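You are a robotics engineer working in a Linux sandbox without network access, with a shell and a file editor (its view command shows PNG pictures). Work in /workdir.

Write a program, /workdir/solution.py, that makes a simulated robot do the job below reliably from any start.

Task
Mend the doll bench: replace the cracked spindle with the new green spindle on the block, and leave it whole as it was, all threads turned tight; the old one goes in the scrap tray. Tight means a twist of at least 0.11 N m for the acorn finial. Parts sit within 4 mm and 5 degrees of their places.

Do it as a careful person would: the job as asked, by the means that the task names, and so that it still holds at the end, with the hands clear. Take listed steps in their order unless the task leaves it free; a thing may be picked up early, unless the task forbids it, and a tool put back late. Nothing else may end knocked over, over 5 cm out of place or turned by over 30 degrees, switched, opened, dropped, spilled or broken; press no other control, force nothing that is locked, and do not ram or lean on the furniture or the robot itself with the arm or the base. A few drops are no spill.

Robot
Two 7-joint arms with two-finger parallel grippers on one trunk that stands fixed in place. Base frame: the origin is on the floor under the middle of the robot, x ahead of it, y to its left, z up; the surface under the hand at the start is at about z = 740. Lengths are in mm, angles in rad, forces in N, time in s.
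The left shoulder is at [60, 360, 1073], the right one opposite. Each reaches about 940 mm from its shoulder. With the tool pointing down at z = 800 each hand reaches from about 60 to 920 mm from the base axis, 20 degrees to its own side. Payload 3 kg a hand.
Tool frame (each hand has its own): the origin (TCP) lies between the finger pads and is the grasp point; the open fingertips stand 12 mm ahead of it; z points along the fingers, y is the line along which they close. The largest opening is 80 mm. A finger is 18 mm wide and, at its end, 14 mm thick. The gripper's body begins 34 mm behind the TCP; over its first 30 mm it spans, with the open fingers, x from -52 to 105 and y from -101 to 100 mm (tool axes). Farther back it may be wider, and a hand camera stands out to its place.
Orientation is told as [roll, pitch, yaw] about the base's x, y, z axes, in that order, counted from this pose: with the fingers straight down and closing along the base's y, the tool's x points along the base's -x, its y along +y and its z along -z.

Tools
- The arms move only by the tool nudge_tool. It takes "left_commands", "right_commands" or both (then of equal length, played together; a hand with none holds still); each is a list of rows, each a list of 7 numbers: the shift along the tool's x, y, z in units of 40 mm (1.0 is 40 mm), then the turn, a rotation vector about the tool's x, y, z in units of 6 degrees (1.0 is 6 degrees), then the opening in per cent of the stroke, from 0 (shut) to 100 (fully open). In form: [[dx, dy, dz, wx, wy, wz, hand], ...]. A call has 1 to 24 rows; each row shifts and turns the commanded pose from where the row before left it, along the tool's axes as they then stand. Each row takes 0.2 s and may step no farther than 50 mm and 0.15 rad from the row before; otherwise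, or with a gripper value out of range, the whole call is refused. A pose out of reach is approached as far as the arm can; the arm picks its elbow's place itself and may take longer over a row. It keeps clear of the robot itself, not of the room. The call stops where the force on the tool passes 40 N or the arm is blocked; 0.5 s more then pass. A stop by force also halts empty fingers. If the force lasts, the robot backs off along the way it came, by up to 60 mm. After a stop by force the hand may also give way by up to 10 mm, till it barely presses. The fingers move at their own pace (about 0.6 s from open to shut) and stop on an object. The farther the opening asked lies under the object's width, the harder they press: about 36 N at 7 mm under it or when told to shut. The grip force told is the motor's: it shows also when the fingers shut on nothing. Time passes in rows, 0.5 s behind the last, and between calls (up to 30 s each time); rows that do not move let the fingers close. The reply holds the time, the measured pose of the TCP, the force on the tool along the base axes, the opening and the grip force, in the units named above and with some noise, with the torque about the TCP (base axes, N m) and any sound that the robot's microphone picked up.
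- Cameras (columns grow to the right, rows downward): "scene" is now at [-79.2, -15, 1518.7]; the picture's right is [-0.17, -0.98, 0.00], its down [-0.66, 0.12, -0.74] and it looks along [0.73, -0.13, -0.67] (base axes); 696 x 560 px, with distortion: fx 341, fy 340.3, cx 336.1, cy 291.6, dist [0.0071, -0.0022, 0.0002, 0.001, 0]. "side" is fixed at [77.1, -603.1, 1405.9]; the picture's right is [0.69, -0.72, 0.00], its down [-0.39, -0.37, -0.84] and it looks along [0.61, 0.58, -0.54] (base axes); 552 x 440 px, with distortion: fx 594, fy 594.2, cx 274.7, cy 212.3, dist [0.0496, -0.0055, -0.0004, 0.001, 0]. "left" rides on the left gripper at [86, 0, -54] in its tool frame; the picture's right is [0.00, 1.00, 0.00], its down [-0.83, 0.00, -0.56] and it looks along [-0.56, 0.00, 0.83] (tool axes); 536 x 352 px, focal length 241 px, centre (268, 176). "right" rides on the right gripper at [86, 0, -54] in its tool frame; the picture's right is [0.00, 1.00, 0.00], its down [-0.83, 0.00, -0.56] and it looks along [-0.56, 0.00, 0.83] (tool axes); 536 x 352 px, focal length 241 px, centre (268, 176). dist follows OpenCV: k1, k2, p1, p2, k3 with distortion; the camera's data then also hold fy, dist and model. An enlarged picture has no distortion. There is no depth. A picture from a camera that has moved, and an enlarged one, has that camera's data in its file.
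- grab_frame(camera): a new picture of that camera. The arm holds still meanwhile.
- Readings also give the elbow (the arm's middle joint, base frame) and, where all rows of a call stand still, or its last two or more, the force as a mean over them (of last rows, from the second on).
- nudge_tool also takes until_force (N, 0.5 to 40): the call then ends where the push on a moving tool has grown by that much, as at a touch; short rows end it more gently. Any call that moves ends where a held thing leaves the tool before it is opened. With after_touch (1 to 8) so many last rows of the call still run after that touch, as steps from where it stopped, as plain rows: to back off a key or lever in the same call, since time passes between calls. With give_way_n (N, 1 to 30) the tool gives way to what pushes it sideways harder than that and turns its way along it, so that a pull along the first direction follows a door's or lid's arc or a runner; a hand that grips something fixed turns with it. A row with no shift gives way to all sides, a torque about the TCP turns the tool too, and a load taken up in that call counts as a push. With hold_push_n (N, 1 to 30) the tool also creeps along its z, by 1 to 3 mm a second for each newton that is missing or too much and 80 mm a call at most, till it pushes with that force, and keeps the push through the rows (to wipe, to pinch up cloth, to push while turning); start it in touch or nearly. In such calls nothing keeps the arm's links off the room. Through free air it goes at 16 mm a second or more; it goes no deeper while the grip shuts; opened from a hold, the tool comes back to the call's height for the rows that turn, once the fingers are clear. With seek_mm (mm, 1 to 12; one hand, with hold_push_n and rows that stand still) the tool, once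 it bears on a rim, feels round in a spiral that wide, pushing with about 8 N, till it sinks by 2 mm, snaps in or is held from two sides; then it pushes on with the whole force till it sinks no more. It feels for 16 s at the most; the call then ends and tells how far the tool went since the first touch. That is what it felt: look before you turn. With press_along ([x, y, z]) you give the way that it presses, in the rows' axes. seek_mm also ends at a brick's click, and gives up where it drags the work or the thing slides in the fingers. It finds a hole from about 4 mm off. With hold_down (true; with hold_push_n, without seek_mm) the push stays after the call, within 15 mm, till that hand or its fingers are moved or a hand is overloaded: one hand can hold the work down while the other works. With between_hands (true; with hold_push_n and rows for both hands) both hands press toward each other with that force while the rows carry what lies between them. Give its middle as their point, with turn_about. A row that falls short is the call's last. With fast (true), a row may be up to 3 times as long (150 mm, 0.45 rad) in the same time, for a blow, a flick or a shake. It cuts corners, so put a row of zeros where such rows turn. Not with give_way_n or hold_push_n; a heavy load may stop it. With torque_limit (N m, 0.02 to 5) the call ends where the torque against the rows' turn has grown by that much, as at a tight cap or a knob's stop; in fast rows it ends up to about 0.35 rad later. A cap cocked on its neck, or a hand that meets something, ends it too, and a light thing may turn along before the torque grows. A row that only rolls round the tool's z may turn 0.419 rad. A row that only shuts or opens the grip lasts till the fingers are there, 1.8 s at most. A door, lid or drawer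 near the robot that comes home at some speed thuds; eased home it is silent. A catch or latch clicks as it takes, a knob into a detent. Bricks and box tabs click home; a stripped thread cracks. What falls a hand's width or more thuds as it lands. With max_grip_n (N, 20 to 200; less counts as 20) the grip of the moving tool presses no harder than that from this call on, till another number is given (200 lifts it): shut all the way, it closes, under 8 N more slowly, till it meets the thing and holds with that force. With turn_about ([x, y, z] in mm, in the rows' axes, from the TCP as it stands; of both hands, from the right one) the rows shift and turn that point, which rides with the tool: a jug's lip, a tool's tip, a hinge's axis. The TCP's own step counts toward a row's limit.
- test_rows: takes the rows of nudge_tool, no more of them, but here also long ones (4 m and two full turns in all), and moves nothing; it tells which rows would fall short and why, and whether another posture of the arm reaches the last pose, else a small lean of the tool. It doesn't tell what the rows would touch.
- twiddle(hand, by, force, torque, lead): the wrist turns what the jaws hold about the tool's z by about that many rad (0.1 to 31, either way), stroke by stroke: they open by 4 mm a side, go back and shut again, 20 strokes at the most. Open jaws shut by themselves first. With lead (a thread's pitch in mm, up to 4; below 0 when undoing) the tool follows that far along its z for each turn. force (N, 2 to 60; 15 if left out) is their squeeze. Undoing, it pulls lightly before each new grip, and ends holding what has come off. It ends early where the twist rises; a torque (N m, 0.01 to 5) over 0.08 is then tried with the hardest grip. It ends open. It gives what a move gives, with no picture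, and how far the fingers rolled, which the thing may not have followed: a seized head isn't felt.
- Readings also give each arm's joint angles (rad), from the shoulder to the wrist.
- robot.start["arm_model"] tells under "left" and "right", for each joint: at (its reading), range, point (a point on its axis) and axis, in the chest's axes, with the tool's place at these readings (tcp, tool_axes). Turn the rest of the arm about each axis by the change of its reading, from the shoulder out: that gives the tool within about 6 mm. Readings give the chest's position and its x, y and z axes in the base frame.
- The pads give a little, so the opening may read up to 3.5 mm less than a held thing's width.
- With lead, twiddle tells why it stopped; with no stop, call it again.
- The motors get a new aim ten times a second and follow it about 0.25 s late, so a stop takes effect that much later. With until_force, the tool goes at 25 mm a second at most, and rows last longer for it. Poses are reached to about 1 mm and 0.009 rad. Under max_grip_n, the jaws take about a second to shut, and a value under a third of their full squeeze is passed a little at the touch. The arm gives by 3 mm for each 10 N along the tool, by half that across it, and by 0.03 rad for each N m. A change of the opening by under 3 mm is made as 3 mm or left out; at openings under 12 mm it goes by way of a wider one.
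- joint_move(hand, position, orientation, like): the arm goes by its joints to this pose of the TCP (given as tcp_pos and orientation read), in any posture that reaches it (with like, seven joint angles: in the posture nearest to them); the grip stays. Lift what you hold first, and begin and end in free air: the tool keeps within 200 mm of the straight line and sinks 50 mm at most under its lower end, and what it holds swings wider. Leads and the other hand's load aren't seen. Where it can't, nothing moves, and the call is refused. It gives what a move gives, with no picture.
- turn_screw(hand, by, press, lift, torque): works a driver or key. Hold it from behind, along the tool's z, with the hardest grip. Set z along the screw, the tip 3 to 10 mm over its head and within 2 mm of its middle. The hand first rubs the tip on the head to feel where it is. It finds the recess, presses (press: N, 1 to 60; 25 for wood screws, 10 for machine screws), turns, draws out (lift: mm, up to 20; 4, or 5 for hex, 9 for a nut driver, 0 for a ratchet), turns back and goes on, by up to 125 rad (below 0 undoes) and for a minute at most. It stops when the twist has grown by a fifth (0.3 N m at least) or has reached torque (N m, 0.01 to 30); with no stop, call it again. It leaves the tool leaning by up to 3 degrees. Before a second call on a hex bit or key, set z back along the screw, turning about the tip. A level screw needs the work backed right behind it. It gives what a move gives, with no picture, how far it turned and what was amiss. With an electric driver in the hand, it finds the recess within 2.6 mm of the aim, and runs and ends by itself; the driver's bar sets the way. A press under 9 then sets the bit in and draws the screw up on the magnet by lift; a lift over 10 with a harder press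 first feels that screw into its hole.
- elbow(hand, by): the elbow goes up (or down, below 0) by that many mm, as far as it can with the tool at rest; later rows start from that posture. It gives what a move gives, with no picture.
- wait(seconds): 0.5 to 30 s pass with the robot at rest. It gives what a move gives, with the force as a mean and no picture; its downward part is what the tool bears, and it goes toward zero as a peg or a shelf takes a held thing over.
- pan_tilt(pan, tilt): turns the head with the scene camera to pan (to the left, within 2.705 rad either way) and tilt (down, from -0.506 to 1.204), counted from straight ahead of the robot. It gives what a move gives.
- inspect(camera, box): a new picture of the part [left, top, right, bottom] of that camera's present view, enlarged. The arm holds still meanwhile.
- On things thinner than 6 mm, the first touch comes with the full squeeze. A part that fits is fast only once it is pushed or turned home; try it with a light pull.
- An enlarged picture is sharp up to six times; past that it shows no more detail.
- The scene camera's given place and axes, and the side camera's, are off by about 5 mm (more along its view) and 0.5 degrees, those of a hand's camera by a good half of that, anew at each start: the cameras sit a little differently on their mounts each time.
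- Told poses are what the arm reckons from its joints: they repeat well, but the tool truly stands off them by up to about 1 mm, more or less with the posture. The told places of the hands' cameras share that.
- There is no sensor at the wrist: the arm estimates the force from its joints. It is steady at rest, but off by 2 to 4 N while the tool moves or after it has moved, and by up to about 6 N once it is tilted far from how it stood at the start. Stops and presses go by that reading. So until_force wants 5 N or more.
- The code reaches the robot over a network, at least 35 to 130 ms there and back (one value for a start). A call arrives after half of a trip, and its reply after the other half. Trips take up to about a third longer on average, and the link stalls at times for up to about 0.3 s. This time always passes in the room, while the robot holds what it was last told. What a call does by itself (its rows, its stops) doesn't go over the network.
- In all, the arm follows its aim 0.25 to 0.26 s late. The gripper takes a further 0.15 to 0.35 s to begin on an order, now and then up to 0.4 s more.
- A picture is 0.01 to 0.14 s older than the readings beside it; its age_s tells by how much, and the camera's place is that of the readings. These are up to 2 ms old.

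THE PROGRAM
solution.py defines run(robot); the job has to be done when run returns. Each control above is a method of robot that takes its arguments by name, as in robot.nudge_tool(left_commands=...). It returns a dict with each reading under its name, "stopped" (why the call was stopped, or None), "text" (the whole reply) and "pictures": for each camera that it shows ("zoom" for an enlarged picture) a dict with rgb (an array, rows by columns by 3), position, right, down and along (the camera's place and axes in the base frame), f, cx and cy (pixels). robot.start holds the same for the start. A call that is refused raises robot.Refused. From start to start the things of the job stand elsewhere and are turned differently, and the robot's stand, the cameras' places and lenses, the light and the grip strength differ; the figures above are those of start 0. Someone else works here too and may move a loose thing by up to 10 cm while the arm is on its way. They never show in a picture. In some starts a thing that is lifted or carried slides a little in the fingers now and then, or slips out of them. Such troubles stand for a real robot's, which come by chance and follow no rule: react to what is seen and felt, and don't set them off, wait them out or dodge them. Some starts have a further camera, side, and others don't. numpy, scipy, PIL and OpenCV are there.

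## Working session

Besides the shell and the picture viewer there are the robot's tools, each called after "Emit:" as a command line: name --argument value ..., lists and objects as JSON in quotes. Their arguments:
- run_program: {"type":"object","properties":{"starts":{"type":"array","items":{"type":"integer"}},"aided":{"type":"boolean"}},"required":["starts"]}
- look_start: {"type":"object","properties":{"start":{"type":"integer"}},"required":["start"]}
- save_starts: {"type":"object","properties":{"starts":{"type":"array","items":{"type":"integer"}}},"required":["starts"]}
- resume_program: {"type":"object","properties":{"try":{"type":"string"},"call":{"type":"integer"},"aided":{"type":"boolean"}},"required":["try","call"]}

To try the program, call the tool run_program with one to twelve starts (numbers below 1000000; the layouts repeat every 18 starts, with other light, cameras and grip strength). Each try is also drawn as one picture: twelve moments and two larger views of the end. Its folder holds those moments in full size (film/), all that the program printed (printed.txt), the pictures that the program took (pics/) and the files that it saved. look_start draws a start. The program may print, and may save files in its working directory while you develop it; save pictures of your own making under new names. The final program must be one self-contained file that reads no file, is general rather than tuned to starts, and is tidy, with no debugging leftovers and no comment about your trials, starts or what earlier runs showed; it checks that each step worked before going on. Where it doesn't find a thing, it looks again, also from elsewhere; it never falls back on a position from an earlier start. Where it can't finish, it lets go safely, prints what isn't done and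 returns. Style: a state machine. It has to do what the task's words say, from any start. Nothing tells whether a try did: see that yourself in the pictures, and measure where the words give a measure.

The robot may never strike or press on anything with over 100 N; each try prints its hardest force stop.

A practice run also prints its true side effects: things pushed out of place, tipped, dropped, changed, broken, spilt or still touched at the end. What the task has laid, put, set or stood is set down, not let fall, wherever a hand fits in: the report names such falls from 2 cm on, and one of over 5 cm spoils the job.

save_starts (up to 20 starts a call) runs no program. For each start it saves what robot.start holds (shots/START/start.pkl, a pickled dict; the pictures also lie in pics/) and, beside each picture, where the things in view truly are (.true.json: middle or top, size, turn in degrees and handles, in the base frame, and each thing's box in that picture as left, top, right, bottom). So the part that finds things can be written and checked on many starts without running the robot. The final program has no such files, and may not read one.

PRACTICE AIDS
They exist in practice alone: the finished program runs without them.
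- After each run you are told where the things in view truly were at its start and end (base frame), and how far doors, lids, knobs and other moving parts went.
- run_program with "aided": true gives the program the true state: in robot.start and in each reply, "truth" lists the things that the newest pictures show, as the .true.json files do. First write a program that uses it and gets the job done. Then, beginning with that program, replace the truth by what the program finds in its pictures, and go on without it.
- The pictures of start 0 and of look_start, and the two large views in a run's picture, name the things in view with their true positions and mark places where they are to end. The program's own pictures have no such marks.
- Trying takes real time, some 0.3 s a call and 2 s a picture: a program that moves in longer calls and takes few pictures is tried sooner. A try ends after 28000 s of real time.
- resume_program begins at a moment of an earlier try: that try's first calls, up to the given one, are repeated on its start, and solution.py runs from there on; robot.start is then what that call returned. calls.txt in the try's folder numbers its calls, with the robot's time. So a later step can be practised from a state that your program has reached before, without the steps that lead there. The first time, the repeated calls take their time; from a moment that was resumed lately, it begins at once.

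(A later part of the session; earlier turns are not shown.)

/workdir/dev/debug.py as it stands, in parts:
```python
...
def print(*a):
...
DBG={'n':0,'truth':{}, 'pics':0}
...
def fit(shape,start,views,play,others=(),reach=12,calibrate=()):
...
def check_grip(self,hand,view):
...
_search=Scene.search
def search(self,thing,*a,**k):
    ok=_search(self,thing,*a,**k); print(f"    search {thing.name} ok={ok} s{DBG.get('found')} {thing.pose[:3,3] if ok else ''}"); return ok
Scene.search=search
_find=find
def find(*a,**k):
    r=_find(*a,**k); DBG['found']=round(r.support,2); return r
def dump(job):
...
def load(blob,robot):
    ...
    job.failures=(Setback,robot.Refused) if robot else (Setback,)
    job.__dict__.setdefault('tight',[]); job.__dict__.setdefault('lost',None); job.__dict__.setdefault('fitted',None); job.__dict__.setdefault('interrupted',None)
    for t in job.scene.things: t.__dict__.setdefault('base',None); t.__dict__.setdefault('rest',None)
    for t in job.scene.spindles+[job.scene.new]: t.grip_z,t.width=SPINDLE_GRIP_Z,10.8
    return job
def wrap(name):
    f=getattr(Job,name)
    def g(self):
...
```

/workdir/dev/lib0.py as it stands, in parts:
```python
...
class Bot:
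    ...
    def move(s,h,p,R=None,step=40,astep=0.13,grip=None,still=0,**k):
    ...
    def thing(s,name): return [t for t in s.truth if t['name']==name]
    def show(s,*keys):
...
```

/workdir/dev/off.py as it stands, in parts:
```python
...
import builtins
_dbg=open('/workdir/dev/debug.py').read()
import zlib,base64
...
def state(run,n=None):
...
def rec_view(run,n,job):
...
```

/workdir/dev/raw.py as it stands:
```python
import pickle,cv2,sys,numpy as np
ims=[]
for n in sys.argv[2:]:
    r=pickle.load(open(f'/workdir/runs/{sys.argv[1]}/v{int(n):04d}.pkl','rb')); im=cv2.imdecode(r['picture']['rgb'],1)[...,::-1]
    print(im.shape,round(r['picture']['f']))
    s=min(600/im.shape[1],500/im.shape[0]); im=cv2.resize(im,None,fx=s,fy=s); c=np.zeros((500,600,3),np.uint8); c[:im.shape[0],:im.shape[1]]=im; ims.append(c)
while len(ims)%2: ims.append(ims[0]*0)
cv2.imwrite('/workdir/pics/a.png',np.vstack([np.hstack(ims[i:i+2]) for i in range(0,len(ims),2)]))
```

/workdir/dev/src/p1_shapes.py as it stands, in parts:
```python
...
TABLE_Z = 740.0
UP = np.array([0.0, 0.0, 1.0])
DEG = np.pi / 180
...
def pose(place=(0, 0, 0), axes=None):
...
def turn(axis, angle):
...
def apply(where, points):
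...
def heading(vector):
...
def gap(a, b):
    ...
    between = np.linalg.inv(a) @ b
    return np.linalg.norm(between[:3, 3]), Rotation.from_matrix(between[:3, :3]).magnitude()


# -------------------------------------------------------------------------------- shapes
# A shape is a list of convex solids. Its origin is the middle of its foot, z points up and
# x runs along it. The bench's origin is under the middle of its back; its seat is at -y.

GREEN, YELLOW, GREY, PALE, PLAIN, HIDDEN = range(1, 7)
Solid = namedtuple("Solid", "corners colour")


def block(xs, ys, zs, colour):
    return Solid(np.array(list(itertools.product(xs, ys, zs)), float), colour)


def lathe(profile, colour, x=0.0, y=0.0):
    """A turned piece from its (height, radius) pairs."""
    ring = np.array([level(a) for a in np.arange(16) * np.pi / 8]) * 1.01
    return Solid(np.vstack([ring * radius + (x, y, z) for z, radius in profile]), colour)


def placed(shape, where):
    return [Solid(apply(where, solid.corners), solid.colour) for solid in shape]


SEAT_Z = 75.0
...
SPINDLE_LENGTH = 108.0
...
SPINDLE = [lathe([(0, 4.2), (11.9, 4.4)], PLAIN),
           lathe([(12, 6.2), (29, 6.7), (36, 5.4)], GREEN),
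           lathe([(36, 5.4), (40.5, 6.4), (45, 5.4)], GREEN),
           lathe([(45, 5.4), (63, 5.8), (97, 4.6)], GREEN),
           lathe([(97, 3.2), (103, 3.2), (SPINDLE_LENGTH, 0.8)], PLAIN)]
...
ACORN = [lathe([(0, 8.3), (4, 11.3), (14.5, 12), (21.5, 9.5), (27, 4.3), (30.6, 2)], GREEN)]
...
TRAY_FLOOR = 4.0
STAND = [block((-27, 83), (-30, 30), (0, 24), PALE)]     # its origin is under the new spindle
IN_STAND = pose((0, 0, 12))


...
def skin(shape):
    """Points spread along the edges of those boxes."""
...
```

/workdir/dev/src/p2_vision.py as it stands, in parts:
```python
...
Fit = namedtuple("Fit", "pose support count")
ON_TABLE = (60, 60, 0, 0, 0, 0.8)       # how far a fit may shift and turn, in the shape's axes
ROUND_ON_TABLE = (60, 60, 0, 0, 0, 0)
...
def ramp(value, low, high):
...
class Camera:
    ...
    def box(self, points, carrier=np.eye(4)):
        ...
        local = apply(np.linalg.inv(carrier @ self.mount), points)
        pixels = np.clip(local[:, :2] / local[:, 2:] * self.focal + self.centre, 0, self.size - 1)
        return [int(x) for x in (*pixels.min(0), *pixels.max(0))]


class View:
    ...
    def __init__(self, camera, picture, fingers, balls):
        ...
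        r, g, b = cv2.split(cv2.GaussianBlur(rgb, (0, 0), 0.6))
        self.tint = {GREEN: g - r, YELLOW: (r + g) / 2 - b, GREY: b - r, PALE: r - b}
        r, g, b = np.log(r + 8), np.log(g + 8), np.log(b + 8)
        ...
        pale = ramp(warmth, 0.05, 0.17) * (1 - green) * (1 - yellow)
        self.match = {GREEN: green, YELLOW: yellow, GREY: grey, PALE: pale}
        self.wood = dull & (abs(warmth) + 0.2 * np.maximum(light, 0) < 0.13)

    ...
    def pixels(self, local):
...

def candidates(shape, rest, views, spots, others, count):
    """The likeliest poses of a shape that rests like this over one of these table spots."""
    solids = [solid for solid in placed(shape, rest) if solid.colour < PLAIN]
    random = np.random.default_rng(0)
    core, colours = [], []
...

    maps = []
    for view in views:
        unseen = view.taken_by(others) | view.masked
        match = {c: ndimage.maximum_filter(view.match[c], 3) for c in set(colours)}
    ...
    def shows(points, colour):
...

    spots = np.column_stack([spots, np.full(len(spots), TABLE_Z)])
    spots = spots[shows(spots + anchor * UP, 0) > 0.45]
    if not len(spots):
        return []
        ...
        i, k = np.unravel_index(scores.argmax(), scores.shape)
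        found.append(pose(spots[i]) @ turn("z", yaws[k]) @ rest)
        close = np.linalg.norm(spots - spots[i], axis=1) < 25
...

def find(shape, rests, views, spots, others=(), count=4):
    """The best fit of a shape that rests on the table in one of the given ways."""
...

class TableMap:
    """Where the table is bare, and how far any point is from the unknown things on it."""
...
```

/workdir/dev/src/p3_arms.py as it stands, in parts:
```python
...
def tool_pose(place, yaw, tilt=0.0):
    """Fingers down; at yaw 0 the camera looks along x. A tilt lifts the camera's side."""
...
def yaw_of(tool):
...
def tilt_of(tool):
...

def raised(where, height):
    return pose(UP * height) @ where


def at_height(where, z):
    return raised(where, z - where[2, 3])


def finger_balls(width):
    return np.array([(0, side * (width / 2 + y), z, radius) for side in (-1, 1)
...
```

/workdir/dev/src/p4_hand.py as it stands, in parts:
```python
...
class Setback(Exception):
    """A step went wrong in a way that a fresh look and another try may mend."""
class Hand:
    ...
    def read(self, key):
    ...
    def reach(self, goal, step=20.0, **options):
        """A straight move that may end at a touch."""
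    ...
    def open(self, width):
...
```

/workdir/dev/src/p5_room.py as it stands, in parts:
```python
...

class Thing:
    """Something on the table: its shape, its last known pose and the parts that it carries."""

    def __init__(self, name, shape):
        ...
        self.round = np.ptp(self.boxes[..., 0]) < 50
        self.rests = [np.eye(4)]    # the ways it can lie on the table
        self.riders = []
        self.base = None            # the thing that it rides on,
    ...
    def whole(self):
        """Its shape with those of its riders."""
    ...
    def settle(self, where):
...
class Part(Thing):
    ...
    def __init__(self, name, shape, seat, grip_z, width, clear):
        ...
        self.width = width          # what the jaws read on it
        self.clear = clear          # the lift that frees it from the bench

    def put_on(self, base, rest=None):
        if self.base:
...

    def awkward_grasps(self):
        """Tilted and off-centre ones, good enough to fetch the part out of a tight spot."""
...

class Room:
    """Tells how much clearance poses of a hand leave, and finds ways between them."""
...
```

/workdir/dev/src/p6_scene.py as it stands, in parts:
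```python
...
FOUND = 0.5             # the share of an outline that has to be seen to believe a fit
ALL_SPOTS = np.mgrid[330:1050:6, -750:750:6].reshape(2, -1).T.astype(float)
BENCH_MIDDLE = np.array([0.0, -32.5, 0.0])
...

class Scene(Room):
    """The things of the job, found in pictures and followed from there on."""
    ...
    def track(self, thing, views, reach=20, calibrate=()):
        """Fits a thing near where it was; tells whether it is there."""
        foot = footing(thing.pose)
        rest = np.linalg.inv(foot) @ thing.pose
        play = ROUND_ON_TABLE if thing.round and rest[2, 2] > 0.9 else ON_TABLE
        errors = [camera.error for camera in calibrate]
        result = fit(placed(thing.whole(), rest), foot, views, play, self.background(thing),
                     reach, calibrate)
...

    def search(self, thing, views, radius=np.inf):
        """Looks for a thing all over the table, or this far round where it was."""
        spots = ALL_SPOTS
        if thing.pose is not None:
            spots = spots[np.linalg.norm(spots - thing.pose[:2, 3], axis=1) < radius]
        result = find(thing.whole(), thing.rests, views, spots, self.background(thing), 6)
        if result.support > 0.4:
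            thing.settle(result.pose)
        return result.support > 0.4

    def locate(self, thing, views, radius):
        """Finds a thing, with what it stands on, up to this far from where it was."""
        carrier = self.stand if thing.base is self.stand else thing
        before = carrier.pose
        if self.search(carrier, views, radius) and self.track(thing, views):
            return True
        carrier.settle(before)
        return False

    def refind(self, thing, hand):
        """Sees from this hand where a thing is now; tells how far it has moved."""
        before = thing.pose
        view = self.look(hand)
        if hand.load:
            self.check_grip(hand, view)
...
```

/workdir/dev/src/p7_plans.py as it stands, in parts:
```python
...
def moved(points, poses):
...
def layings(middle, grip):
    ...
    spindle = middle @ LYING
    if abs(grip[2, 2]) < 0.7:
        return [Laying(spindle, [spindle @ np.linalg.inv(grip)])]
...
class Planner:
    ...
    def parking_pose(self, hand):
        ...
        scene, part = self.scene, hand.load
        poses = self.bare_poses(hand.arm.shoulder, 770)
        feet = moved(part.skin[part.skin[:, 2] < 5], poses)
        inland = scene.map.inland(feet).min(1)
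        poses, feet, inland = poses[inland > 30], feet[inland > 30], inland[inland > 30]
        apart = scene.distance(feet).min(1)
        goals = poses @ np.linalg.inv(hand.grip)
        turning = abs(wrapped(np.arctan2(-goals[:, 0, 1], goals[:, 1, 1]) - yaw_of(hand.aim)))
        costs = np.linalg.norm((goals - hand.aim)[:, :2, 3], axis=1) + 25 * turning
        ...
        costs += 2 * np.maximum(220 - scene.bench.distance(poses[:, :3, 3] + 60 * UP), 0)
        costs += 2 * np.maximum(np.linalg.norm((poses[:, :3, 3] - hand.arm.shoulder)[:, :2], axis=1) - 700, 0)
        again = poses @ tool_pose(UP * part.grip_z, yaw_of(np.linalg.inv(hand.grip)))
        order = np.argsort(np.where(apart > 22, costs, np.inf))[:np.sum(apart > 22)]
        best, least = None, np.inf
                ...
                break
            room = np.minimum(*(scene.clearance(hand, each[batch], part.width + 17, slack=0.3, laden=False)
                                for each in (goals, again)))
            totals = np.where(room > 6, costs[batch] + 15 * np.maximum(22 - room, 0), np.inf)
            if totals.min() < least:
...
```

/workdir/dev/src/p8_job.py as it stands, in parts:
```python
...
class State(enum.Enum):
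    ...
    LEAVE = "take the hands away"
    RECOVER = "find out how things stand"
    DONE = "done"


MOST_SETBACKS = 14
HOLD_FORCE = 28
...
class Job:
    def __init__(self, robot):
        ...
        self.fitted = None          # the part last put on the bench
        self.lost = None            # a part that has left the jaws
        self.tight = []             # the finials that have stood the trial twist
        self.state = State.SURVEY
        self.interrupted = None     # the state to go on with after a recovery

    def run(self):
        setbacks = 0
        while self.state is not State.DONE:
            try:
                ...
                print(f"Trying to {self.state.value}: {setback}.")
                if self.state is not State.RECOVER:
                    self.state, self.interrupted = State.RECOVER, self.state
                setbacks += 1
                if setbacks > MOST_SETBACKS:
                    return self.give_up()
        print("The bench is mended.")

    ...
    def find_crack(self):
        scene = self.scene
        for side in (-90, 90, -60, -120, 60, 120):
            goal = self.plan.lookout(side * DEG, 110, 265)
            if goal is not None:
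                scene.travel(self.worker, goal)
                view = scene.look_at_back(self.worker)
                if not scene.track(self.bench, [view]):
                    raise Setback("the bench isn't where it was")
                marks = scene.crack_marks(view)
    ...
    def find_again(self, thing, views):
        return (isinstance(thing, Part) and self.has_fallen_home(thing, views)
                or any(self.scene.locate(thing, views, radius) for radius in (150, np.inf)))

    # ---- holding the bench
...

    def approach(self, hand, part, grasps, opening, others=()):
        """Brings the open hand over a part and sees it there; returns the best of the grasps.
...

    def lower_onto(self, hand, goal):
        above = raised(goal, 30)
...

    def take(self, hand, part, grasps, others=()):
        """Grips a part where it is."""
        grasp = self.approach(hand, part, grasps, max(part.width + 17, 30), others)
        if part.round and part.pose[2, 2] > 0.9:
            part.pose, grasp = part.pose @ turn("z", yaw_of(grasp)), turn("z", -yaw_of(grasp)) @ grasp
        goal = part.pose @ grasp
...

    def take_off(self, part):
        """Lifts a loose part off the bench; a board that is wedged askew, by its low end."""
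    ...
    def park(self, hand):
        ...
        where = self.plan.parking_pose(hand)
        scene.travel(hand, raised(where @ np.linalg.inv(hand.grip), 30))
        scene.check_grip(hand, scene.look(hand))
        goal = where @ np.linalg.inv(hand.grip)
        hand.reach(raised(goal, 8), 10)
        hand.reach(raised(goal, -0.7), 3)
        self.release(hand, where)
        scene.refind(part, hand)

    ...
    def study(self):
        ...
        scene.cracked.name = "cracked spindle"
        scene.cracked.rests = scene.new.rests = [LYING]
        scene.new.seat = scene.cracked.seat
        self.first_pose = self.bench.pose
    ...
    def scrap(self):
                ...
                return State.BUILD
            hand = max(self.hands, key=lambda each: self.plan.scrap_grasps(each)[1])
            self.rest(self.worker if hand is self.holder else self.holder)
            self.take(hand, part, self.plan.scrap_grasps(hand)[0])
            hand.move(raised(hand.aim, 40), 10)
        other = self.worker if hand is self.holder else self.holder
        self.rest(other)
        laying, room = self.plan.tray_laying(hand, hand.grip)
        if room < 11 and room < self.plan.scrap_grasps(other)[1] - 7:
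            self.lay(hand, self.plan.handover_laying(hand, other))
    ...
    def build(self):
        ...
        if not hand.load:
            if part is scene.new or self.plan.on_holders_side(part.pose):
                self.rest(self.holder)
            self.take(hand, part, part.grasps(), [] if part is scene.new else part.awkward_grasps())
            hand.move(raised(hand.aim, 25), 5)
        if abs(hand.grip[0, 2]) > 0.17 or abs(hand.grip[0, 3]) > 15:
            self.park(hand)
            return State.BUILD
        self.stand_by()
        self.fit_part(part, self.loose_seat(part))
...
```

Emit:
run_program --starts '[1021,1022,1023,1024]' --aided true

```text
start 1021: the program ran to its end; ended at 875 s after 428 calls; force stops 0; side effects: none; picture: runs/045_start1021/film.png
truly, at the start (base frame, mm): doll bench seat middle [687.0, 73.0, 841.0], turned -82.0 degrees; green spindle middle [712.0, 128.0, 857.0], turned -82.0 degrees; green spindle middle [716.0, 94.0, 857.0], turned -82.0 degrees; green spindle middle [600.0, -206.0, 806.0], turned -80.0 degrees; green spindle middle [726.0, 27.0, 857.0], turned -82.0 degrees; spindle rail middle [719.0, 77.0, 907.0], turned -82.0 degrees; yellow crest board middle [719.0, 77.0, 933.0], turned -82.0 degrees; acorn finial middle [707.0, 164.0, 946.0], turned -82.0 degrees; acorn finial middle [731.0, -10.0, 946.0], turned -82.0 degrees; cracked spindle middle [721.0, 60.0, 857.0], turned -82.0 degrees; doll scrap top [854.0, 132.0, 744.0], turned -176.0 degrees; block middle [605.0, -233.0, 752.0], turned -80.0 degrees
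truly, at the end (base frame, mm): doll bench seat middle [685.0, 73.0, 841.0], turned -82.0 degrees; green spindle middle [710.0, 128.0, 857.0], turned -82.0 degrees; green spindle middle [715.0, 94.0, 857.0], turned -82.0 degrees; green spindle middle [719.0, 61.0, 857.0], turned 47.0 degrees; green spindle middle [724.0, 27.0, 857.0], turned -82.0 degrees; spindle rail middle [717.0, 77.0, 907.0], turned -82.0 degrees; yellow crest board middle [717.0, 77.0, 933.0], turned -82.0 degrees; acorn finial middle [706.0, 165.0, 946.0], turned 42.0 degrees; acorn finial middle [729.0, -10.0, 946.0], turned -127.0 degrees; cracked spindle middle [838.0, 146.0, 750.0], turned -86.0 degrees; doll scrap top [854.0, 132.0, 744.0], turned -176.0 degrees
The bench is mended.

start 1022: the program ran to its end; ended at 782 s after 394 calls; force stops 0; side effects: none; picture: runs/045_start1022/film.png
truly, at the start (base frame, mm): doll bench seat middle [693.0, -179.0, 841.0], turned -103.0 degrees; green spindle middle [736.0, -136.0, 857.0], turned -103.0 degrees; green spindle middle [728.0, -170.0, 857.0], turned -103.0 degrees; green spindle middle [635.0, -367.0, 806.0], turned -121.0 degrees; green spindle middle [713.0, -236.0, 857.0], turned -103.0 degrees; spindle rail middle [725.0, -186.0, 907.0], turned -103.0 degrees; yellow crest board middle [725.0, -186.0, 933.0], turned -103.0 degrees; acorn finial middle [745.0, -100.0, 946.0], turned -103.0 degrees; acorn finial middle [704.0, -272.0, 946.0], turned -103.0 degrees; cracked spindle middle [721.0, -203.0, 857.0], turned -103.0 degrees; doll scrap top [644.0, 194.0, 744.0], turned -114.0 degrees; scrap tray middle [644.0, 194.0, 756.0], turned -114.0 degrees
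truly, at the end (base frame, mm): doll bench seat middle [693.0, -178.0, 841.0], turned -103.0 degrees; green spindle middle [737.0, -136.0, 857.0], turned -103.0 degrees; green spindle middle [729.0, -169.0, 857.0], turned -103.0 degrees; green spindle middle [721.0, -202.0, 857.0], turned -33.0 degrees; green spindle middle [713.0, -235.0, 857.0], turned -103.0 degrees; spindle rail middle [725.0, -185.0, 907.0], turned -103.0 degrees; yellow crest board middle [725.0, -185.0, 933.0], turned -103.0 degrees; acorn finial middle [745.0, -100.0, 946.0], turned -33.0 degrees; acorn finial middle [705.0, -271.0, 946.0], turned 29.0 degrees; cracked spindle middle [657.0, 188.0, 750.0], turned -47.0 degrees; doll scrap top [648.0, 197.0, 744.0], turned -114.0 degrees
truly, parts that move: kit box inner wall turns from 90 (shut) to 0 (open) degrees: -0 at the start, -0 to -0 on the way, -0 at the end
The bench is mended.

start 1023: the program ran to its end; ended at 800 s after 411 calls; force stops 0; side effects: none; picture: runs/045_start1023/film.png
truly, at the start (base frame, mm): doll bench seat middle [725.0, -58.0, 841.0], turned -131.0 degrees; green spindle middle [783.0, -41.0, 857.0], turned -131.0 degrees; green spindle middle [760.0, -67.0, 857.0], turned -131.0 degrees; green spindle middle [626.0, -368.0, 806.0], turned -107.0 degrees; green spindle middle [716.0, -118.0, 857.0], turned -131.0 degrees; spindle rail middle [749.0, -79.0, 907.0], turned -131.0 degrees; yellow crest board middle [749.0, -79.0, 933.0], turned -131.0 degrees; acorn finial middle [807.0, -13.0, 946.0], turned -131.0 degrees; acorn finial middle [691.0, -146.0, 946.0], turned -131.0 degrees; cracked spindle middle [738.0, -92.0, 857.0], turned -131.0 degrees; doll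 scrap top [688.0, 216.0, 744.0], turned -105.0 degrees; block middle [618.0, -395.0, 752.0], turned -107.0 degrees; scrap tray middle [688.0, 216.0, 756.0], turned -105.0 degrees
truly, at the end (base frame, mm): doll bench seat middle [725.0, -59.0, 841.0], turned -131.0 degrees; green spindle middle [783.0, -41.0, 857.0], turned -131.0 degrees; green spindle middle [761.0, -67.0, 857.0], turned -131.0 degrees; green spindle middle [739.0, -92.0, 857.0], turned -31.0 degrees; green spindle middle [716.0, -118.0, 857.0], turned -131.0 degrees; spindle rail middle [750.0, -80.0, 907.0], turned -131.0 degrees; yellow crest board middle [750.0, -80.0, 933.0], turned -131.0 degrees; acorn finial middle [808.0, -13.0, 946.0], turned -17.0 degrees; acorn finial middle [692.0, -146.0, 946.0], turned 131.0 degrees; cracked spindle middle [686.0, 218.0, 750.0], turned 161.0 degrees; doll scrap top [688.0, 216.0, 744.0], turned -105.0 degrees
truly, parts that move: kit box inner wall turns from 90 (shut) to 0 (open) degrees: -0 at the start, -0 to -0 on the way, -0 at the end
The bench is mended.

start 1024: the program ran to its end; ended at 803 s after 401 calls; force stops 0; side effects: none; picture: runs/045_start1024/film.png
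truly, at the start (base frame, mm): doll bench seat middle [799.0, -245.0, 841.0], turned -106.0 degrees; green spindle middle [844.0, -205.0, 857.0], turned -106.0 degrees; green spindle middle [835.0, -238.0, 857.0], turned -106.0 degrees; green spindle middle [524.0, -326.0, 806.0], turned -94.0 degrees; green spindle middle [817.0, -303.0, 857.0], turned -106.0 degrees; spindle rail middle [831.0, -254.0, 907.0], turned -106.0 degrees; yellow crest board middle [831.0, -254.0, 933.0], turned -106.0 degrees; acorn finial middle [854.0, -169.0, 946.0], turned -106.0 degrees; acorn finial middle [807.0, -339.0, 946.0], turned -106.0 degrees; cracked spindle middle [826.0, -270.0, 857.0], turned -106.0 degrees; doll scrap top [591.0, 26.0, 744.0], turned 151.0 degrees; block middle [522.0, -354.0, 752.0], turned -94.0 degrees
truly, at the end (base frame, mm): doll bench seat middle [801.0, -245.0, 841.0], turned -106.0 degrees; green spindle middle [846.0, -205.0, 857.0], turned -106.0 degrees; green spindle middle [837.0, -238.0, 857.0], turned -106.0 degrees; green spindle middle [827.0, -271.0, 857.0], turned -26.0 degrees; green spindle middle [818.0, -303.0, 857.0], turned -106.0 degrees; spindle rail middle [832.0, -254.0, 907.0], turned -106.0 degrees; yellow crest board middle [832.0, -254.0, 933.0], turned -106.0 degrees; acorn finial middle [857.0, -170.0, 946.0], turned -13.0 degrees; acorn finial middle [808.0, -339.0, 946.0], turned -174.0 degrees; cracked spindle middle [588.0, 28.0, 750.0], turned 58.0 degrees; doll scrap top [586.0, 29.0, 744.0], turned 152.0 degrees
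The bench is mended.
```

```bash
cd /workdir && N=10 dev/sum.sh 045
```

```text
--- 045_start1021 == leave 426 t=869.4 cpu=19 grip 36 pulls 1 misfits 0.2 0.3 0.3 0.3 0.3 0.3 0.2 0.2 0.2 0.3 
--- 045_start1022 == leave 392 t=778.1 cpu=16 grip 32 pulls 1 misfits 0.4 0.2 0.2 0.4 0.3 0.2 0.4 0.2 0.2 0.3 
--- 045_start1023 == leave 409 t=794.9 cpu=21 grip 33 pulls 1 misfits 0.4 0.4 0.3 0.3 0.3 0.2 0.2 0.3 0.1 0.1 
--- 045_start1024 == leave 399 t=797.9 cpu=16 grip 25 pulls 1 misfits 0.8 0.2 0.2 0.7 0.9 0.5 0.1 0.3 0.5 0.8 
```

```bash
cd /workdir; ls runs/044_start1016/*.pkl | tail -4; python3 dev/raw.py 043_start1016 265 266; cat dev/vt.py | head -40
```

```text
runs/044_start1016/v0178.pkl
runs/044_start1016/v0186.pkl
runs/044_start1016/v0187.pkl
runs/044_start1016/v0189.pkl
(352, 536, 3) 578
(352, 536, 3) 578
import sys,pickle,json,glob,time
import numpy as np,cv2
np.set_printoptions(suppress=True,precision=2,linewidth=170)
import os
src=''.join(open(f).read() for f in sorted(glob.glob('/workdir/dev/src/p*.py')))
exec(compile(src,'sol','exec'),globals())
def whole(acorns=True,crest=True,rail=True,skip=None):
    s=list(FRAME)
    for x in SPINDLE_XS:
        if x!=skip: s+=placed(SPINDLE,pose((x,0,SPINDLE_Z)))
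    if rail: s+=placed(RAIL,pose((0,0,RAIL_Z)))
    if crest: s+=placed(CREST,pose((0,0,CREST_Z)))
    if acorns:
        for x in POST_XS: s+=placed(ACORN,pose((x,0,ACORN_Z)))
    return s
def overlay(view,rgb,solids,others=(),s=2):
    im=cv2.resize(np.ascontiguousarray(rgb[...,::-1]),None,fx=s,fy=s,interpolation=cv2.INTER_CUBIC)
    m=cv2.resize(view.masked.astype(np.uint8),None,fx=s,fy=s,interpolation=cv2.INTER_NEAREST)
    cs,_=cv2.findContours(m,cv2.RETR_LIST,cv2.CHAIN_APPROX_NONE); cv2.drawContours(im,cs,-1,(255,255,0),1)
    if solids:
        p,n,c=view.outline(solids,list(others)); px=view.pixels(p)
        miss,w=view.edges(px,n,c,3)
        for q,mi,wi in zip(px,miss,w):
            cv2.circle(im,tuple(np.rint(((q+0.5)*s-0.5)*8).astype(int)),8,(255,0,255) if wi>0.5 and abs(mi)<1.5 else (0,0,255),-1,cv2.LINE_AA,3)
    return im
def grid(ims,cols):
    h=max(i.shape[0] for i in ims); w=max(i.shape[1] for i in ims)
    ims=[np.pad(i,((0,h-i.shape[0]),(0,w-i.shape[1]),(0,0))) for i in ims]
    while len(ims)%cols: ims.append(ims[0]*0)
    return np.vstack([np.hstack(ims[i:i+cols]) for i in range(0,len(ims),cols)])
def tpose(t,off=(0,0,0)):
    return pose(t['centre'])@turn('z',t['yaw']*DEG)@pose(off)
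def shot_truth(s):
    th={}
    for f in glob.glob(f'/workdir/shots/{s}/pics/*.true.json'):
        for t in json.load(open(f))['things']:
            if 'centre' in t: th[(t['name'],tuple(t['centre']))]=t
    return list(th.values())
def xyyaw(T): return np.array([T[0,3],T[1,3],heading(T[:3,0])/DEG])
```

View /workdir/pics/a.png

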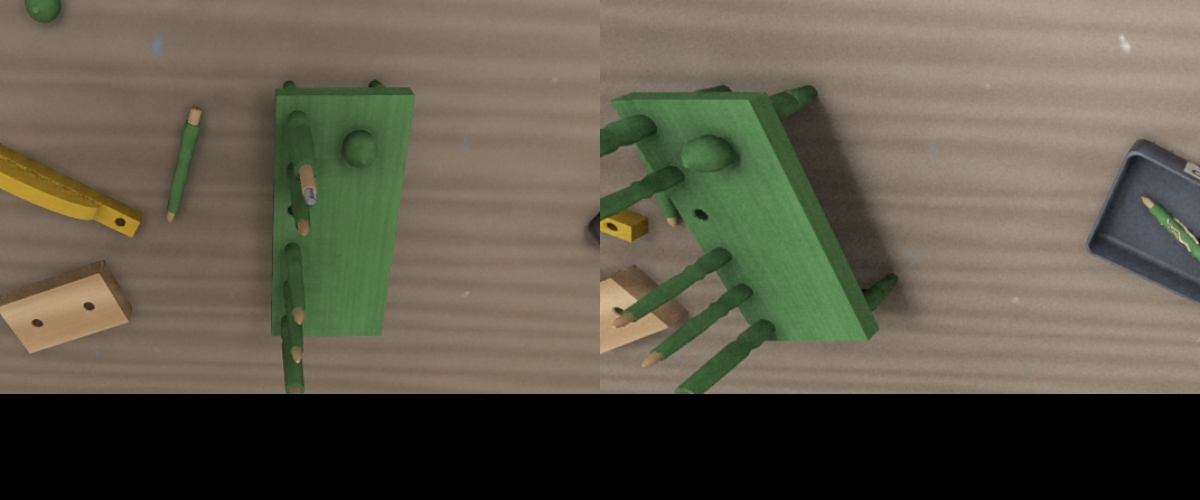

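```bash
cd /workdir && cat > /tmp/ed.py <<'EOF'
exec(open('/workdir/dev/sub.py').read())
sub('p1','''GREEN, YELLOW, GREY, PALE, PLAIN, HIDDEN = range(1, 7)''','''GREEN, SHADED, YELLOW, GREY, PALE, PLAIN, HIDDEN = range(1, 8)''',
'''STAND = [block((-27, 83), (-30, 30), (0, 24), PALE)]     # its origin is under the new spindle
IN_STAND = pose((0, 0, 12))
''','''STAND_Z = 24.0
STAND = [block((-27, 83), (-30, 30), (0, STAND_Z), PALE)]   # its origin is under the new spindle
IN_STAND = pose((0, 0, 12))

UPRIGHT = np.eye(4)     # the ways a part rests; the foot of one that lies points along x
LYING = pose((SPINDLE_LENGTH / 2, 0, 7.6)) @ turn("y", -91.8 * DEG)
ACORN_LYING = pose((14.4, 0, 16.2)) @ turn("y", -110 * DEG)


def resting(shape, rest):
    """The shape as it rests like this; on the green seat, green shows by its shading."""
    return [Solid(corners, SHADED if colour == GREEN and rest[2, 3] > SEAT_Z - 1 else colour)
            for corners, colour in placed(shape, rest)]
''',
'''    return np.linalg.norm(between[:3, 3]), Rotation.from_matrix(between[:3, :3]).magnitude()
''','''    return np.linalg.norm(between[:3, 3]), Rotation.from_matrix(between[:3, :3]).magnitude()


def raised(where, height):
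    return pose(UP * height) @ where


def at_height(where, z):
    return raised(where, z - where[2, 3])


def footing(where):
    """The level pose on the table under this one."""
    return pose((*where[:2, 3], TABLE_Z)) @ turn("z", heading(where[:3, 1]) - np.pi / 2)


def rest_of(where):
    """The pose as seen from its footing."""
    return np.linalg.inv(footing(where)) @ where


def stands(where):
    return where[2, 2] > 0.9
''')
sub('p3','''def raised(where, height):
    return pose(UP * height) @ where


def at_height(where, z):
    return raised(where, z - where[2, 3])


''','')
sub('p2','''        self.tint = {GREEN: g - r, YELLOW:''','''        self.tint = {GREEN: g - r, SHADED: -g, YELLOW:''',
'''        self.match = {GREEN: green, YELLOW: yellow, GREY: grey, PALE: pale}
''','''        shaded = green * ramp(np.percentile(g[green >= green.max()], 75) - g, 0.05, 0.55)
        self.match = {GREEN: green, SHADED: shaded, YELLOW: yellow, GREY: grey, PALE: pale}
''',
'''def candidates(shape, rest, views, spots, others, count):
    """The likeliest poses of a shape that rests like this over one of these table spots."""
    solids = [solid for solid in placed(shape, rest) if solid.colour < PLAIN]
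''','''def candidates(shape, views, spots, others, count=6):
    """The likeliest poses of a shape on these spots of the table."""
    solids = [solid for solid in shape if solid.colour < PLAIN]
''',
'''    maps = []
    for view in views:
        unseen''','''    floor = TABLE_Z + corners[:, 2].min() + 2
    others = [solid for solid in others if solid.corners[:, 2].max() > floor]
    maps = []
    for view in views:
        unseen''',
'''    spots = np.column_stack([spots, np.full(len(spots), TABLE_Z)])
    spots = spots[shows(spots + anchor * UP, 0) > 0.45]
''','''    if len(spots):
        spots = spots[shows(spots + anchor * UP, 0) > 0.45]
''',
'''turn("z", yaws[k]) @ rest)''','''turn("z", yaws[k]))''')
between('p2','def find(shape','class TableMap','''def find(shape, rest, views, spots, others):
    """The best fit of a shape that rests like this over one of these spots of the table."""
    shape, best = resting(shape, rest), Fit(None, 0.0, 0)
    for guess in candidates(shape, views, spots, others):
        result = fit(shape, guess, views, ON_TABLE, others, reach=8)
        if result.count >= 15 and result.support > best.support:
            best = result._replace(pose=result.pose @ rest)
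    return best


''')
sub('p5','''        self.rests = [np.eye(4)]    # the ways it can lie on the table
''','')
between('p5','    def awkward_grasps','class Room','''    def awkward_grasps(self, rest):
        """Tilted and off-centre ones, to fetch the part out of a tight spot or to stand it up."""
        tilts = np.array([-28, -14, 0, 15, 30, 45]) * DEG
        heights = 1 + 12 * np.cos(tilts) + 9 * abs(np.sin(tilts))
        if stands(rest):
            xs = [0] if self.round else range(-75, 76, 25)
            heights += self.grip_z - 13
        else:
            rest, xs = (LYING, (-20, 4, 28)) if self.shape is SPINDLE else (ACORN_LYING, [4])
        yaws = np.arange(0, 360, 15 if self.round and stands(rest) else 180) * DEG
        to_part = UPRIGHT if stands(rest) else np.linalg.inv(rest)
        return [to_part @ tool_pose((x, 0, z), yaw, tilt)
                for x in xs for yaw in yaws for z, tilt in zip(heights, tilts)]

    def set_down(self, grip):
        """How the part will rest when set down from this grip, and the tool's pose for that.

        A spindle that can't be brought upright is laid; a finial that leans rights itself.
        """
        grasp = np.linalg.inv(grip)
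        if not lean_of(grasp):
            return UPRIGHT, grasp
        if self.shape is SPINDLE:
            return LYING, LYING @ grasp
        return UPRIGHT, tool_pose(UP * 18, yaw_of(grasp), tilt_of(grasp) - lean_of(grasp))

    def fallen_rests(self):
        if self.shape is ACORN:
            return [UPRIGHT] + [turn("z", a * DEG) @ ACORN_LYING for a in range(0, 360, 45)]
        return [UPRIGHT] + [LYING] * (self.shape is SPINDLE)


''')
sub('p5','''class Thing:
''','''def lean_of(grasp):
    """How far a part in this grasp leans on the table when the hand tilts all it can there."""
    tilt, extra = tilt_of(grasp), 19 * DEG * (grasp[2, 3] > 60)
    return tilt - np.clip(tilt, -29 * DEG - extra, 46 * DEG + extra)


def awkwardness(grasp):
    return abs(grasp[0, 3]) / 5 + 12 * abs(tilt_of(grasp)) + 90 * abs(lean_of(grasp))


class Thing:
''')
between('p6','ALL_SPOTS =','class Scene','''ALL_SPOTS = np.array(list(itertools.product(range(330, 1050, 6), range(-750, 750, 6), [TABLE_Z])))
BENCH_MIDDLE = np.array([0.0, -32.5, 0.0])


def spots_near(where, radius):
    return ALL_SPOTS[np.linalg.norm((ALL_SPOTS - where[:3, 3])[:, :2], axis=1) < radius]


''')
sub('p6','''        foot = footing(thing.pose)
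        rest = np.linalg.inv(foot) @ thing.pose
        play = ROUND_ON_TABLE if thing.round and rest[2, 2] > 0.9 else ON_TABLE
''','''        foot, rest = footing(thing.pose), rest_of(thing.pose)
        play = ROUND_ON_TABLE if thing.round and stands(rest) else ON_TABLE
''','fit(placed(thing.whole(), rest), foot','fit(resting(thing.whole(), rest), foot')
between('p6','    def search(','    def locate','''    def search(self, thing, views, radius=np.inf):
        """Looks for a thing all over the table, or this far round where it was."""
        where = pose(UP * TABLE_Z) if thing.pose is None else thing.pose
        result = find(thing.whole(), rest_of(where), views, spots_near(where, radius),
                      self.background(thing))
        if result.support > 0.4:
            thing.settle(result.pose)
        return result.support > 0.4

    def search_fallen(self, part, views, radius):
        """Looks for a part that may stand or lie on the table, the seat or the block."""
        spots, others = spots_near(part.pose, radius), self.background(part)
        floors = [(0, spots)] + [(z, spots[top.distance(spots + UP * z) < 1])
                                 for top, z in ((self.bench, SEAT_Z), (self.stand, STAND_Z))]
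        best = Fit(None, FOUND - 0.05, 0)
        for (z, there), rest in itertools.product(floors, part.fallen_rests()):
            result = find(part.shape, raised(rest, z), views, there, others)
            if result.support > best.support + 0.03:
                best = result
        if best.pose is not None:
            part.settle(best.pose)
        return best.pose is not None

''')
sub('p2','''        pixels = np.clip(local[:, :2] / local[:, 2:] * self.focal + self.centre, 0, self.size - 1)
        return [int(x) for x in (*pixels.min(0), *pixels.max(0))]
''','''        pixels = local[:, :2] / np.maximum(local[:, 2:], 10) * self.focal + self.centre
        low = np.clip(pixels.min(0), 0, self.size - 61)
        return [int(x) for x in (*low, *np.clip(pixels.max(0), low + 60, self.size - 1))]
''')
sub('p7','''    if abs(grip[2, 2]) < 0.7:''','''    if abs(grip[2, 2]) < 0.9:''',
'''        poses = self.bare_poses(hand.arm.shoulder, 770)
        feet = moved(part.skin[part.skin[:, 2] < 5], poses)
''','''        rest, tool = part.set_down(hand.grip)
        next_grasp = min(part.awkward_grasps(rest),
                         key=lambda grasp: awkwardness(grasp) - 100 * grasp[:3, 1] @ tool[:3, 1])
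        poses, body = self.bare_poses(self.worker.arm.shoulder, 770), apply(rest, part.skin)
        feet = moved(body[body[:, 2] < 5], poses)
''','''        goals = poses @ np.linalg.inv(hand.grip)
        turning''','''        goals, again = poses @ tool, poses @ rest @ next_grasp
        turning''',
'''        costs += 2 * np.maximum(np.linalg.norm((poses[:, :3, 3] - hand.arm.shoulder)[:, :2], axis=1) - 700, 0)
        again = poses @ tool_pose(UP * part.grip_z, yaw_of(np.linalg.inv(hand.grip)))
''','''        reach = np.linalg.norm((poses[:, :3, 3] - self.worker.arm.shoulder)[:, :2], axis=1)
        costs += 2 * np.maximum(reach - 700, 0)
''','''            room = np.minimum(*(scene.clearance(hand, each[batch], part.width + 17, slack=0.3, laden=False)
                                for each in (goals, again)))
''','''            options = {"opening": part.width + 17, "slack": 0.3, "laden": False}
            room = np.minimum(scene.clearance(hand, goals[batch], **options),
                              scene.clearance(self.worker, again[batch], alone=True, **options))
''')
sub('p8','''    RECOVER = "find out how things stand"
''','''    RECOVER = "find out how things stand"
    RETRIEVE = "fetch a part that has gone astray"
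''','MOST_SETBACKS = 14','MOST_RECOVERIES = 16',
'''        self.lost = None            # a part that has left the jaws
''','''        self.lost = None            # a part that may have fallen, and has to be looked for
        self.stray = None           # a part that may have to be fetched and stood up
''',
'''        setbacks = 0
''','''        recoveries = 0
''','''                if self.state is not State.RECOVER:
                    self.state, self.interrupted = State.RECOVER, self.state
                setbacks += 1
                if setbacks > MOST_SETBACKS:
                    return self.give_up()
''','''                if self.state not in (State.RECOVER, State.RETRIEVE):
                    self.interrupted = self.state
                self.state = State.RECOVER
            recoveries += self.state is State.RECOVER
            if recoveries > MOST_RECOVERIES:
                return self.give_up()
''',
'''        return (isinstance(thing, Part) and self.has_fallen_home(thing, views)
                or any(self.scene.locate(thing, views, radius) for radius in (150, np.inf)))
''','''        scene = self.scene
        if not isinstance(thing, Part):
            return any(scene.locate(thing, views, radius) for radius in (150, np.inf))
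        around = list(itertools.product((-170, 170), (-170, 170), (0, 100)))
        close = [scene.look(hand, footing(thing.pose)[:3, 3] + around) for hand in self.hands]
        return (self.has_fallen_home(thing, views) or scene.search_fallen(thing, close, 200)
                or scene.search_fallen(thing, views, np.inf))
''',
'''        scene.cracked.rests = scene.new.rests = [LYING]
''','')
between('p8','    def approach(','    def lower_onto','''    def other(self, hand):
        return self.worker if hand is self.holder else self.holder

    def within_reach(self, hand, part, grasps):
        """Tells whether the hand has room for one of these grasps, with the other hand away."""
        options = {"opening": part.opening, "skip": [part], "alone": True}
        return self.scene.access(hand, part.pose @ grasps, **options).max() > 2

    def handy(self, part):
        """Tells whether the work can go on with the part where it is."""
        return (part.base is not None or part is self.scene.cracked
                or stands(part.pose) and part.pose[2, 3] < TABLE_Z + 1
                and self.within_reach(self.worker, part, part.grasps()))

    def approach(self, hand, part, grasps, opening):
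        """Brings the open hand over a part and sees it there; returns the best of the grasps."""
        scene, costs = self.scene, [awkwardness(grasp) for grasp in grasps]
        for _ in range(4):
            for index in scene.by_room(hand, part.pose @ grasps, costs, opening=opening, skip=[part])[:12]:
                grasp = grasps[index]
                if scene.way(hand, raised(part.pose @ grasp, 62), opening):
                    break
            scene.travel(hand, raised(part.pose @ grasp, 62), opening)
            if scene.refind(self.bench if part.base is self.bench else part, hand) < 8:
                return grasp
        raise Setback(f"the {part.name} keeps moving")

''')
sub('p8','''    def take(self, hand, part, grasps, others=()):
        """Grips a part where it is."""
        grasp = self.approach(hand, part, grasps, max(part.width + 17, 30), others)
        if part.round and part.pose[2, 2] > 0.9:
''','''    def take(self, hand, part, grasps):
        """Grips a part where it is."""
        grasp = self.approach(hand, part, grasps, part.opening)
        if part.round and stands(part.pose):
''',
'''    def take_off(self, part):''','''    def pick_up(self, part, ways):
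        """Lifts a loose part in the first of these ways, a hand and its grasps, that has room."""
        hand, grasps = next((way for way in ways if self.within_reach(way[0], part, way[1])), ways[-1])
        self.rest(self.other(hand))
        self.take(hand, part, grasps)
        hand.move(raised(hand.aim, 30), 6)
        return hand

    def take_off(self, part):''',
'''        scene.travel(hand, raised(where @ np.linalg.inv(hand.grip), 30))
        scene.check_grip(hand, scene.look(hand))
        goal = where @ np.linalg.inv(hand.grip)
        hand.reach(raised(goal, 8), 10)
        hand.reach(raised(goal, -0.7), 3)
        self.release(hand, where)
''','''        scene.travel(hand, raised(where @ part.set_down(hand.grip)[1], 30))
        scene.check_grip(hand, scene.look(hand))
        rest, tool = part.set_down(hand.grip)
        hand.reach(raised(where @ tool, 8), 10)
        hand.reach(raised(where @ tool, -0.7), 3)
        self.release(hand, where @ rest)
''',
'''            hand = max(self.hands, key=lambda each: self.plan.scrap_grasps(each)[1])
            self.rest(self.worker if hand is self.holder else self.holder)
            self.take(hand, part, self.plan.scrap_grasps(hand)[0])
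            hand.move(raised(hand.aim, 40), 10)
        other = self.worker if hand is self.holder else self.holder
''','''            hand = max(self.hands, key=lambda each: self.plan.scrap_grasps(each)[1])
            ways = [(each, part.grasps()) for each in (self.holder, self.worker)]
            if not stands(part.pose):
                ways = [(hand, self.plan.scrap_grasps(hand)[0]), (self.other(hand), LYING_GRASPS)]
                ways += [(each, part.awkward_grasps(LYING)) for each in (self.holder, self.worker)]
            hand = self.pick_up(part, ways)
        other = self.other(hand)
''',
'''            if part is scene.new or self.plan.on_holders_side(part.pose):
                self.rest(self.holder)
            self.take(hand, part, part.grasps(), [] if part is scene.new else part.awkward_grasps())
            hand.move(raised(hand.aim, 25), 5)
        if abs(hand.grip[0, 2]) > 0.17 or abs(hand.grip[0, 3]) > 15:
            self.park(hand)
            return State.BUILD
''','''            if not self.handy(part):
                self.stray, self.interrupted = part, State.BUILD
                return State.RETRIEVE
            if part is scene.new or self.plan.on_holders_side(part.pose):
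                self.rest(self.holder)
            self.take(hand, part, part.grasps())
            hand.move(raised(hand.aim, 25), 5)
''',
'''                self.lost = None
            if not missing and not self.lost:
                scene.map = TableMap(views, scene.solids())
                return self.interrupted
        raise Setback(f"the {(self.lost or missing[0]).name} isn't to be seen")
''','''                self.stray, self.lost = self.lost, None
            if not missing and not self.lost:
                scene.map = TableMap(views, scene.solids())
                return State.RETRIEVE if self.stray else self.interrupted
        raise Setback(f"the {(self.lost or missing[0]).name} isn't to be seen")

    def retrieve(self):
        part = self.stray
        hand = next((hand for hand in self.hands if hand.load), None)
        if hand is None:
            if self.handy(part):
                self.stray = None
                return self.interrupted
            grasps = part.awkward_grasps(part.pose)
            hand = self.pick_up(part, [(each, grasps) for each in (self.worker, self.holder, self.worker)])
        self.park(hand)
        self.lost = part
        return State.RECOVER
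''')
sub('p5','''        self.clear = clear          # the lift that frees it from the bench
''','''        self.clear = clear          # the lift that frees it from the bench
        self.opening = max(width + 17, 30)
''')
sub('p7','"opening": part.width + 17,','"opening": part.opening,')
EOF
python3 /tmp/ed.py && python3 - <<'EOF'
import re
s=open('/workdir/dev/debug.py').read()
s=s.replace("job.__dict__.setdefault('lost',None);","job.__dict__.setdefault('lost',None); job.__dict__.setdefault('stray',None);")
s=s.replace("    return job\ndef wrap","    for t in job.scene.things:\n        if isinstance(t,Part): t.opening=max(t.width+17,30)\n    return job\ndef wrap")
s=s.replace("_find=find","""_sf=Scene.search_fallen
def search_fallen(self,thing,*a,**k):
    DBG['all']=[]; t0=time.process_time(); ok=_sf(self,thing,*a,**k); print(f"    fallen {thing.name} ok={ok} {DBG['all']} {thing.pose[:3,3]} up {thing.pose[:3,2]} cpu {time.process_time()-t0:.1f}"); return ok
Scene.search_fallen=search_fallen
_find=find""").replace("DBG['found']=round(r.support,2);","DBG['found']=round(r.support,2); DBG.setdefault('all',[]).append(int(100*r.support));")
open('/workdir/dev/debug.py','w').write(s)
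EOF
cat > dev/t7.py <<'EOF'
exec(open('/workdir/dev/off.py').read())
_f=find
def find(*a):
    r=_f(*a); L.append(int(r.support*100)); return r
ims=[]
for run,ns in (('043_start1016',(265,266)),('043_start1016',(262,263,264)),('044_start1016',(186,)),('044_start1016',(189,))):
    job=state('041_start1016',175); sc=job.scene
    vs=[rec_view(run,n,job) for n in ns]; tr=vs[0][2]['truth']
    print(run,ns,[(t['name'][:7],t['centre'],t['yaw'],t['tilt']) for t in tr if 'acorn' in t['name'] or t.get('tilt',0)>20])
    for part in sc.finials+[sc.new]:
        if part.base: continue
        L=[]; t0=time.time(); p0=part.pose; ok=sc.search_fallen(part,[v[0] for v in vs],200)
        c=apply(part.pose,(0,0,part.boxes[:,1,2].max()/2))
        print(' ',part.name,p0[:2,3],ok,L,c,part.pose[:3,2],round(time.time()-t0,1))
    ims.append(overlay(vs[0][0],vs[0][1],[s for p in sc.finials+[sc.new] for s in placed(resting(p.shape,rest_of(p.pose)),footing(p.pose))],sc.solids(sc.finials+[sc.new]),s=1.2))
    if ns[0]==265: ims.append(cv2.resize(cv2.cvtColor((vs[0][0].match[SHADED]*255).astype(np.uint8),cv2.COLOR_GRAY2BGR),None,fx=1.2,fy=1.2))
cv2.imwrite('/workdir/pics/show.png',grid(ims[:4],2))
EOF
python3 dev/t7.py
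```

```text
043_start1016 (265, 266) [('green s', [657.0, -308.0, 746.0], -108.0, 92), ('acorn f', [526.0, -402.0, 756.0], 98.0, 0), ('acorn f', [607.0, -174.0, 832.0], 7.0, 0), ('cracked', [719.0, 134.0, 750.0], -54.0, 92)]
  finial [ 560. -460.] True [99, 30, 28, 72, 82, 82, 72, 41, 79, 0, 0, 0, 0, 0, 0, 0, 0, 0, 0, 0, 0, 0, 0, 0, 0, 0, 0] [ 524.58 -402.13  755.3 ] [-0.  0.  1.] 0.7
  finial [ 607.36 -172.92] False [23, 30, 28, 26, 24, 23, 25, 27, 20, 17, 24, 12, 23, 17, 18, 29, 16, 18, 0, 0, 0, 0, 0, 0, 0, 0, 0] [ 607.36 -172.92  830.3 ] [0. 0. 1.] 1.6Traceback (most recent call last):
  File "/workdir/dev/t7.py", line 12, in <module>
    L=[]; t0=time.time(); p0=part.pose; ok=sc.search_fallen(part,[v[0] for v in vs],200)
                                           ~~~~~~~~~~~~~~~~^^^^^^^^^^^^^^^^^^^^^^^^^^^^^
  File "sol", line 1006, in search_fallen
  File "sol", line 931, in spots_near
TypeError: 'NoneType' object is not subscriptable
```

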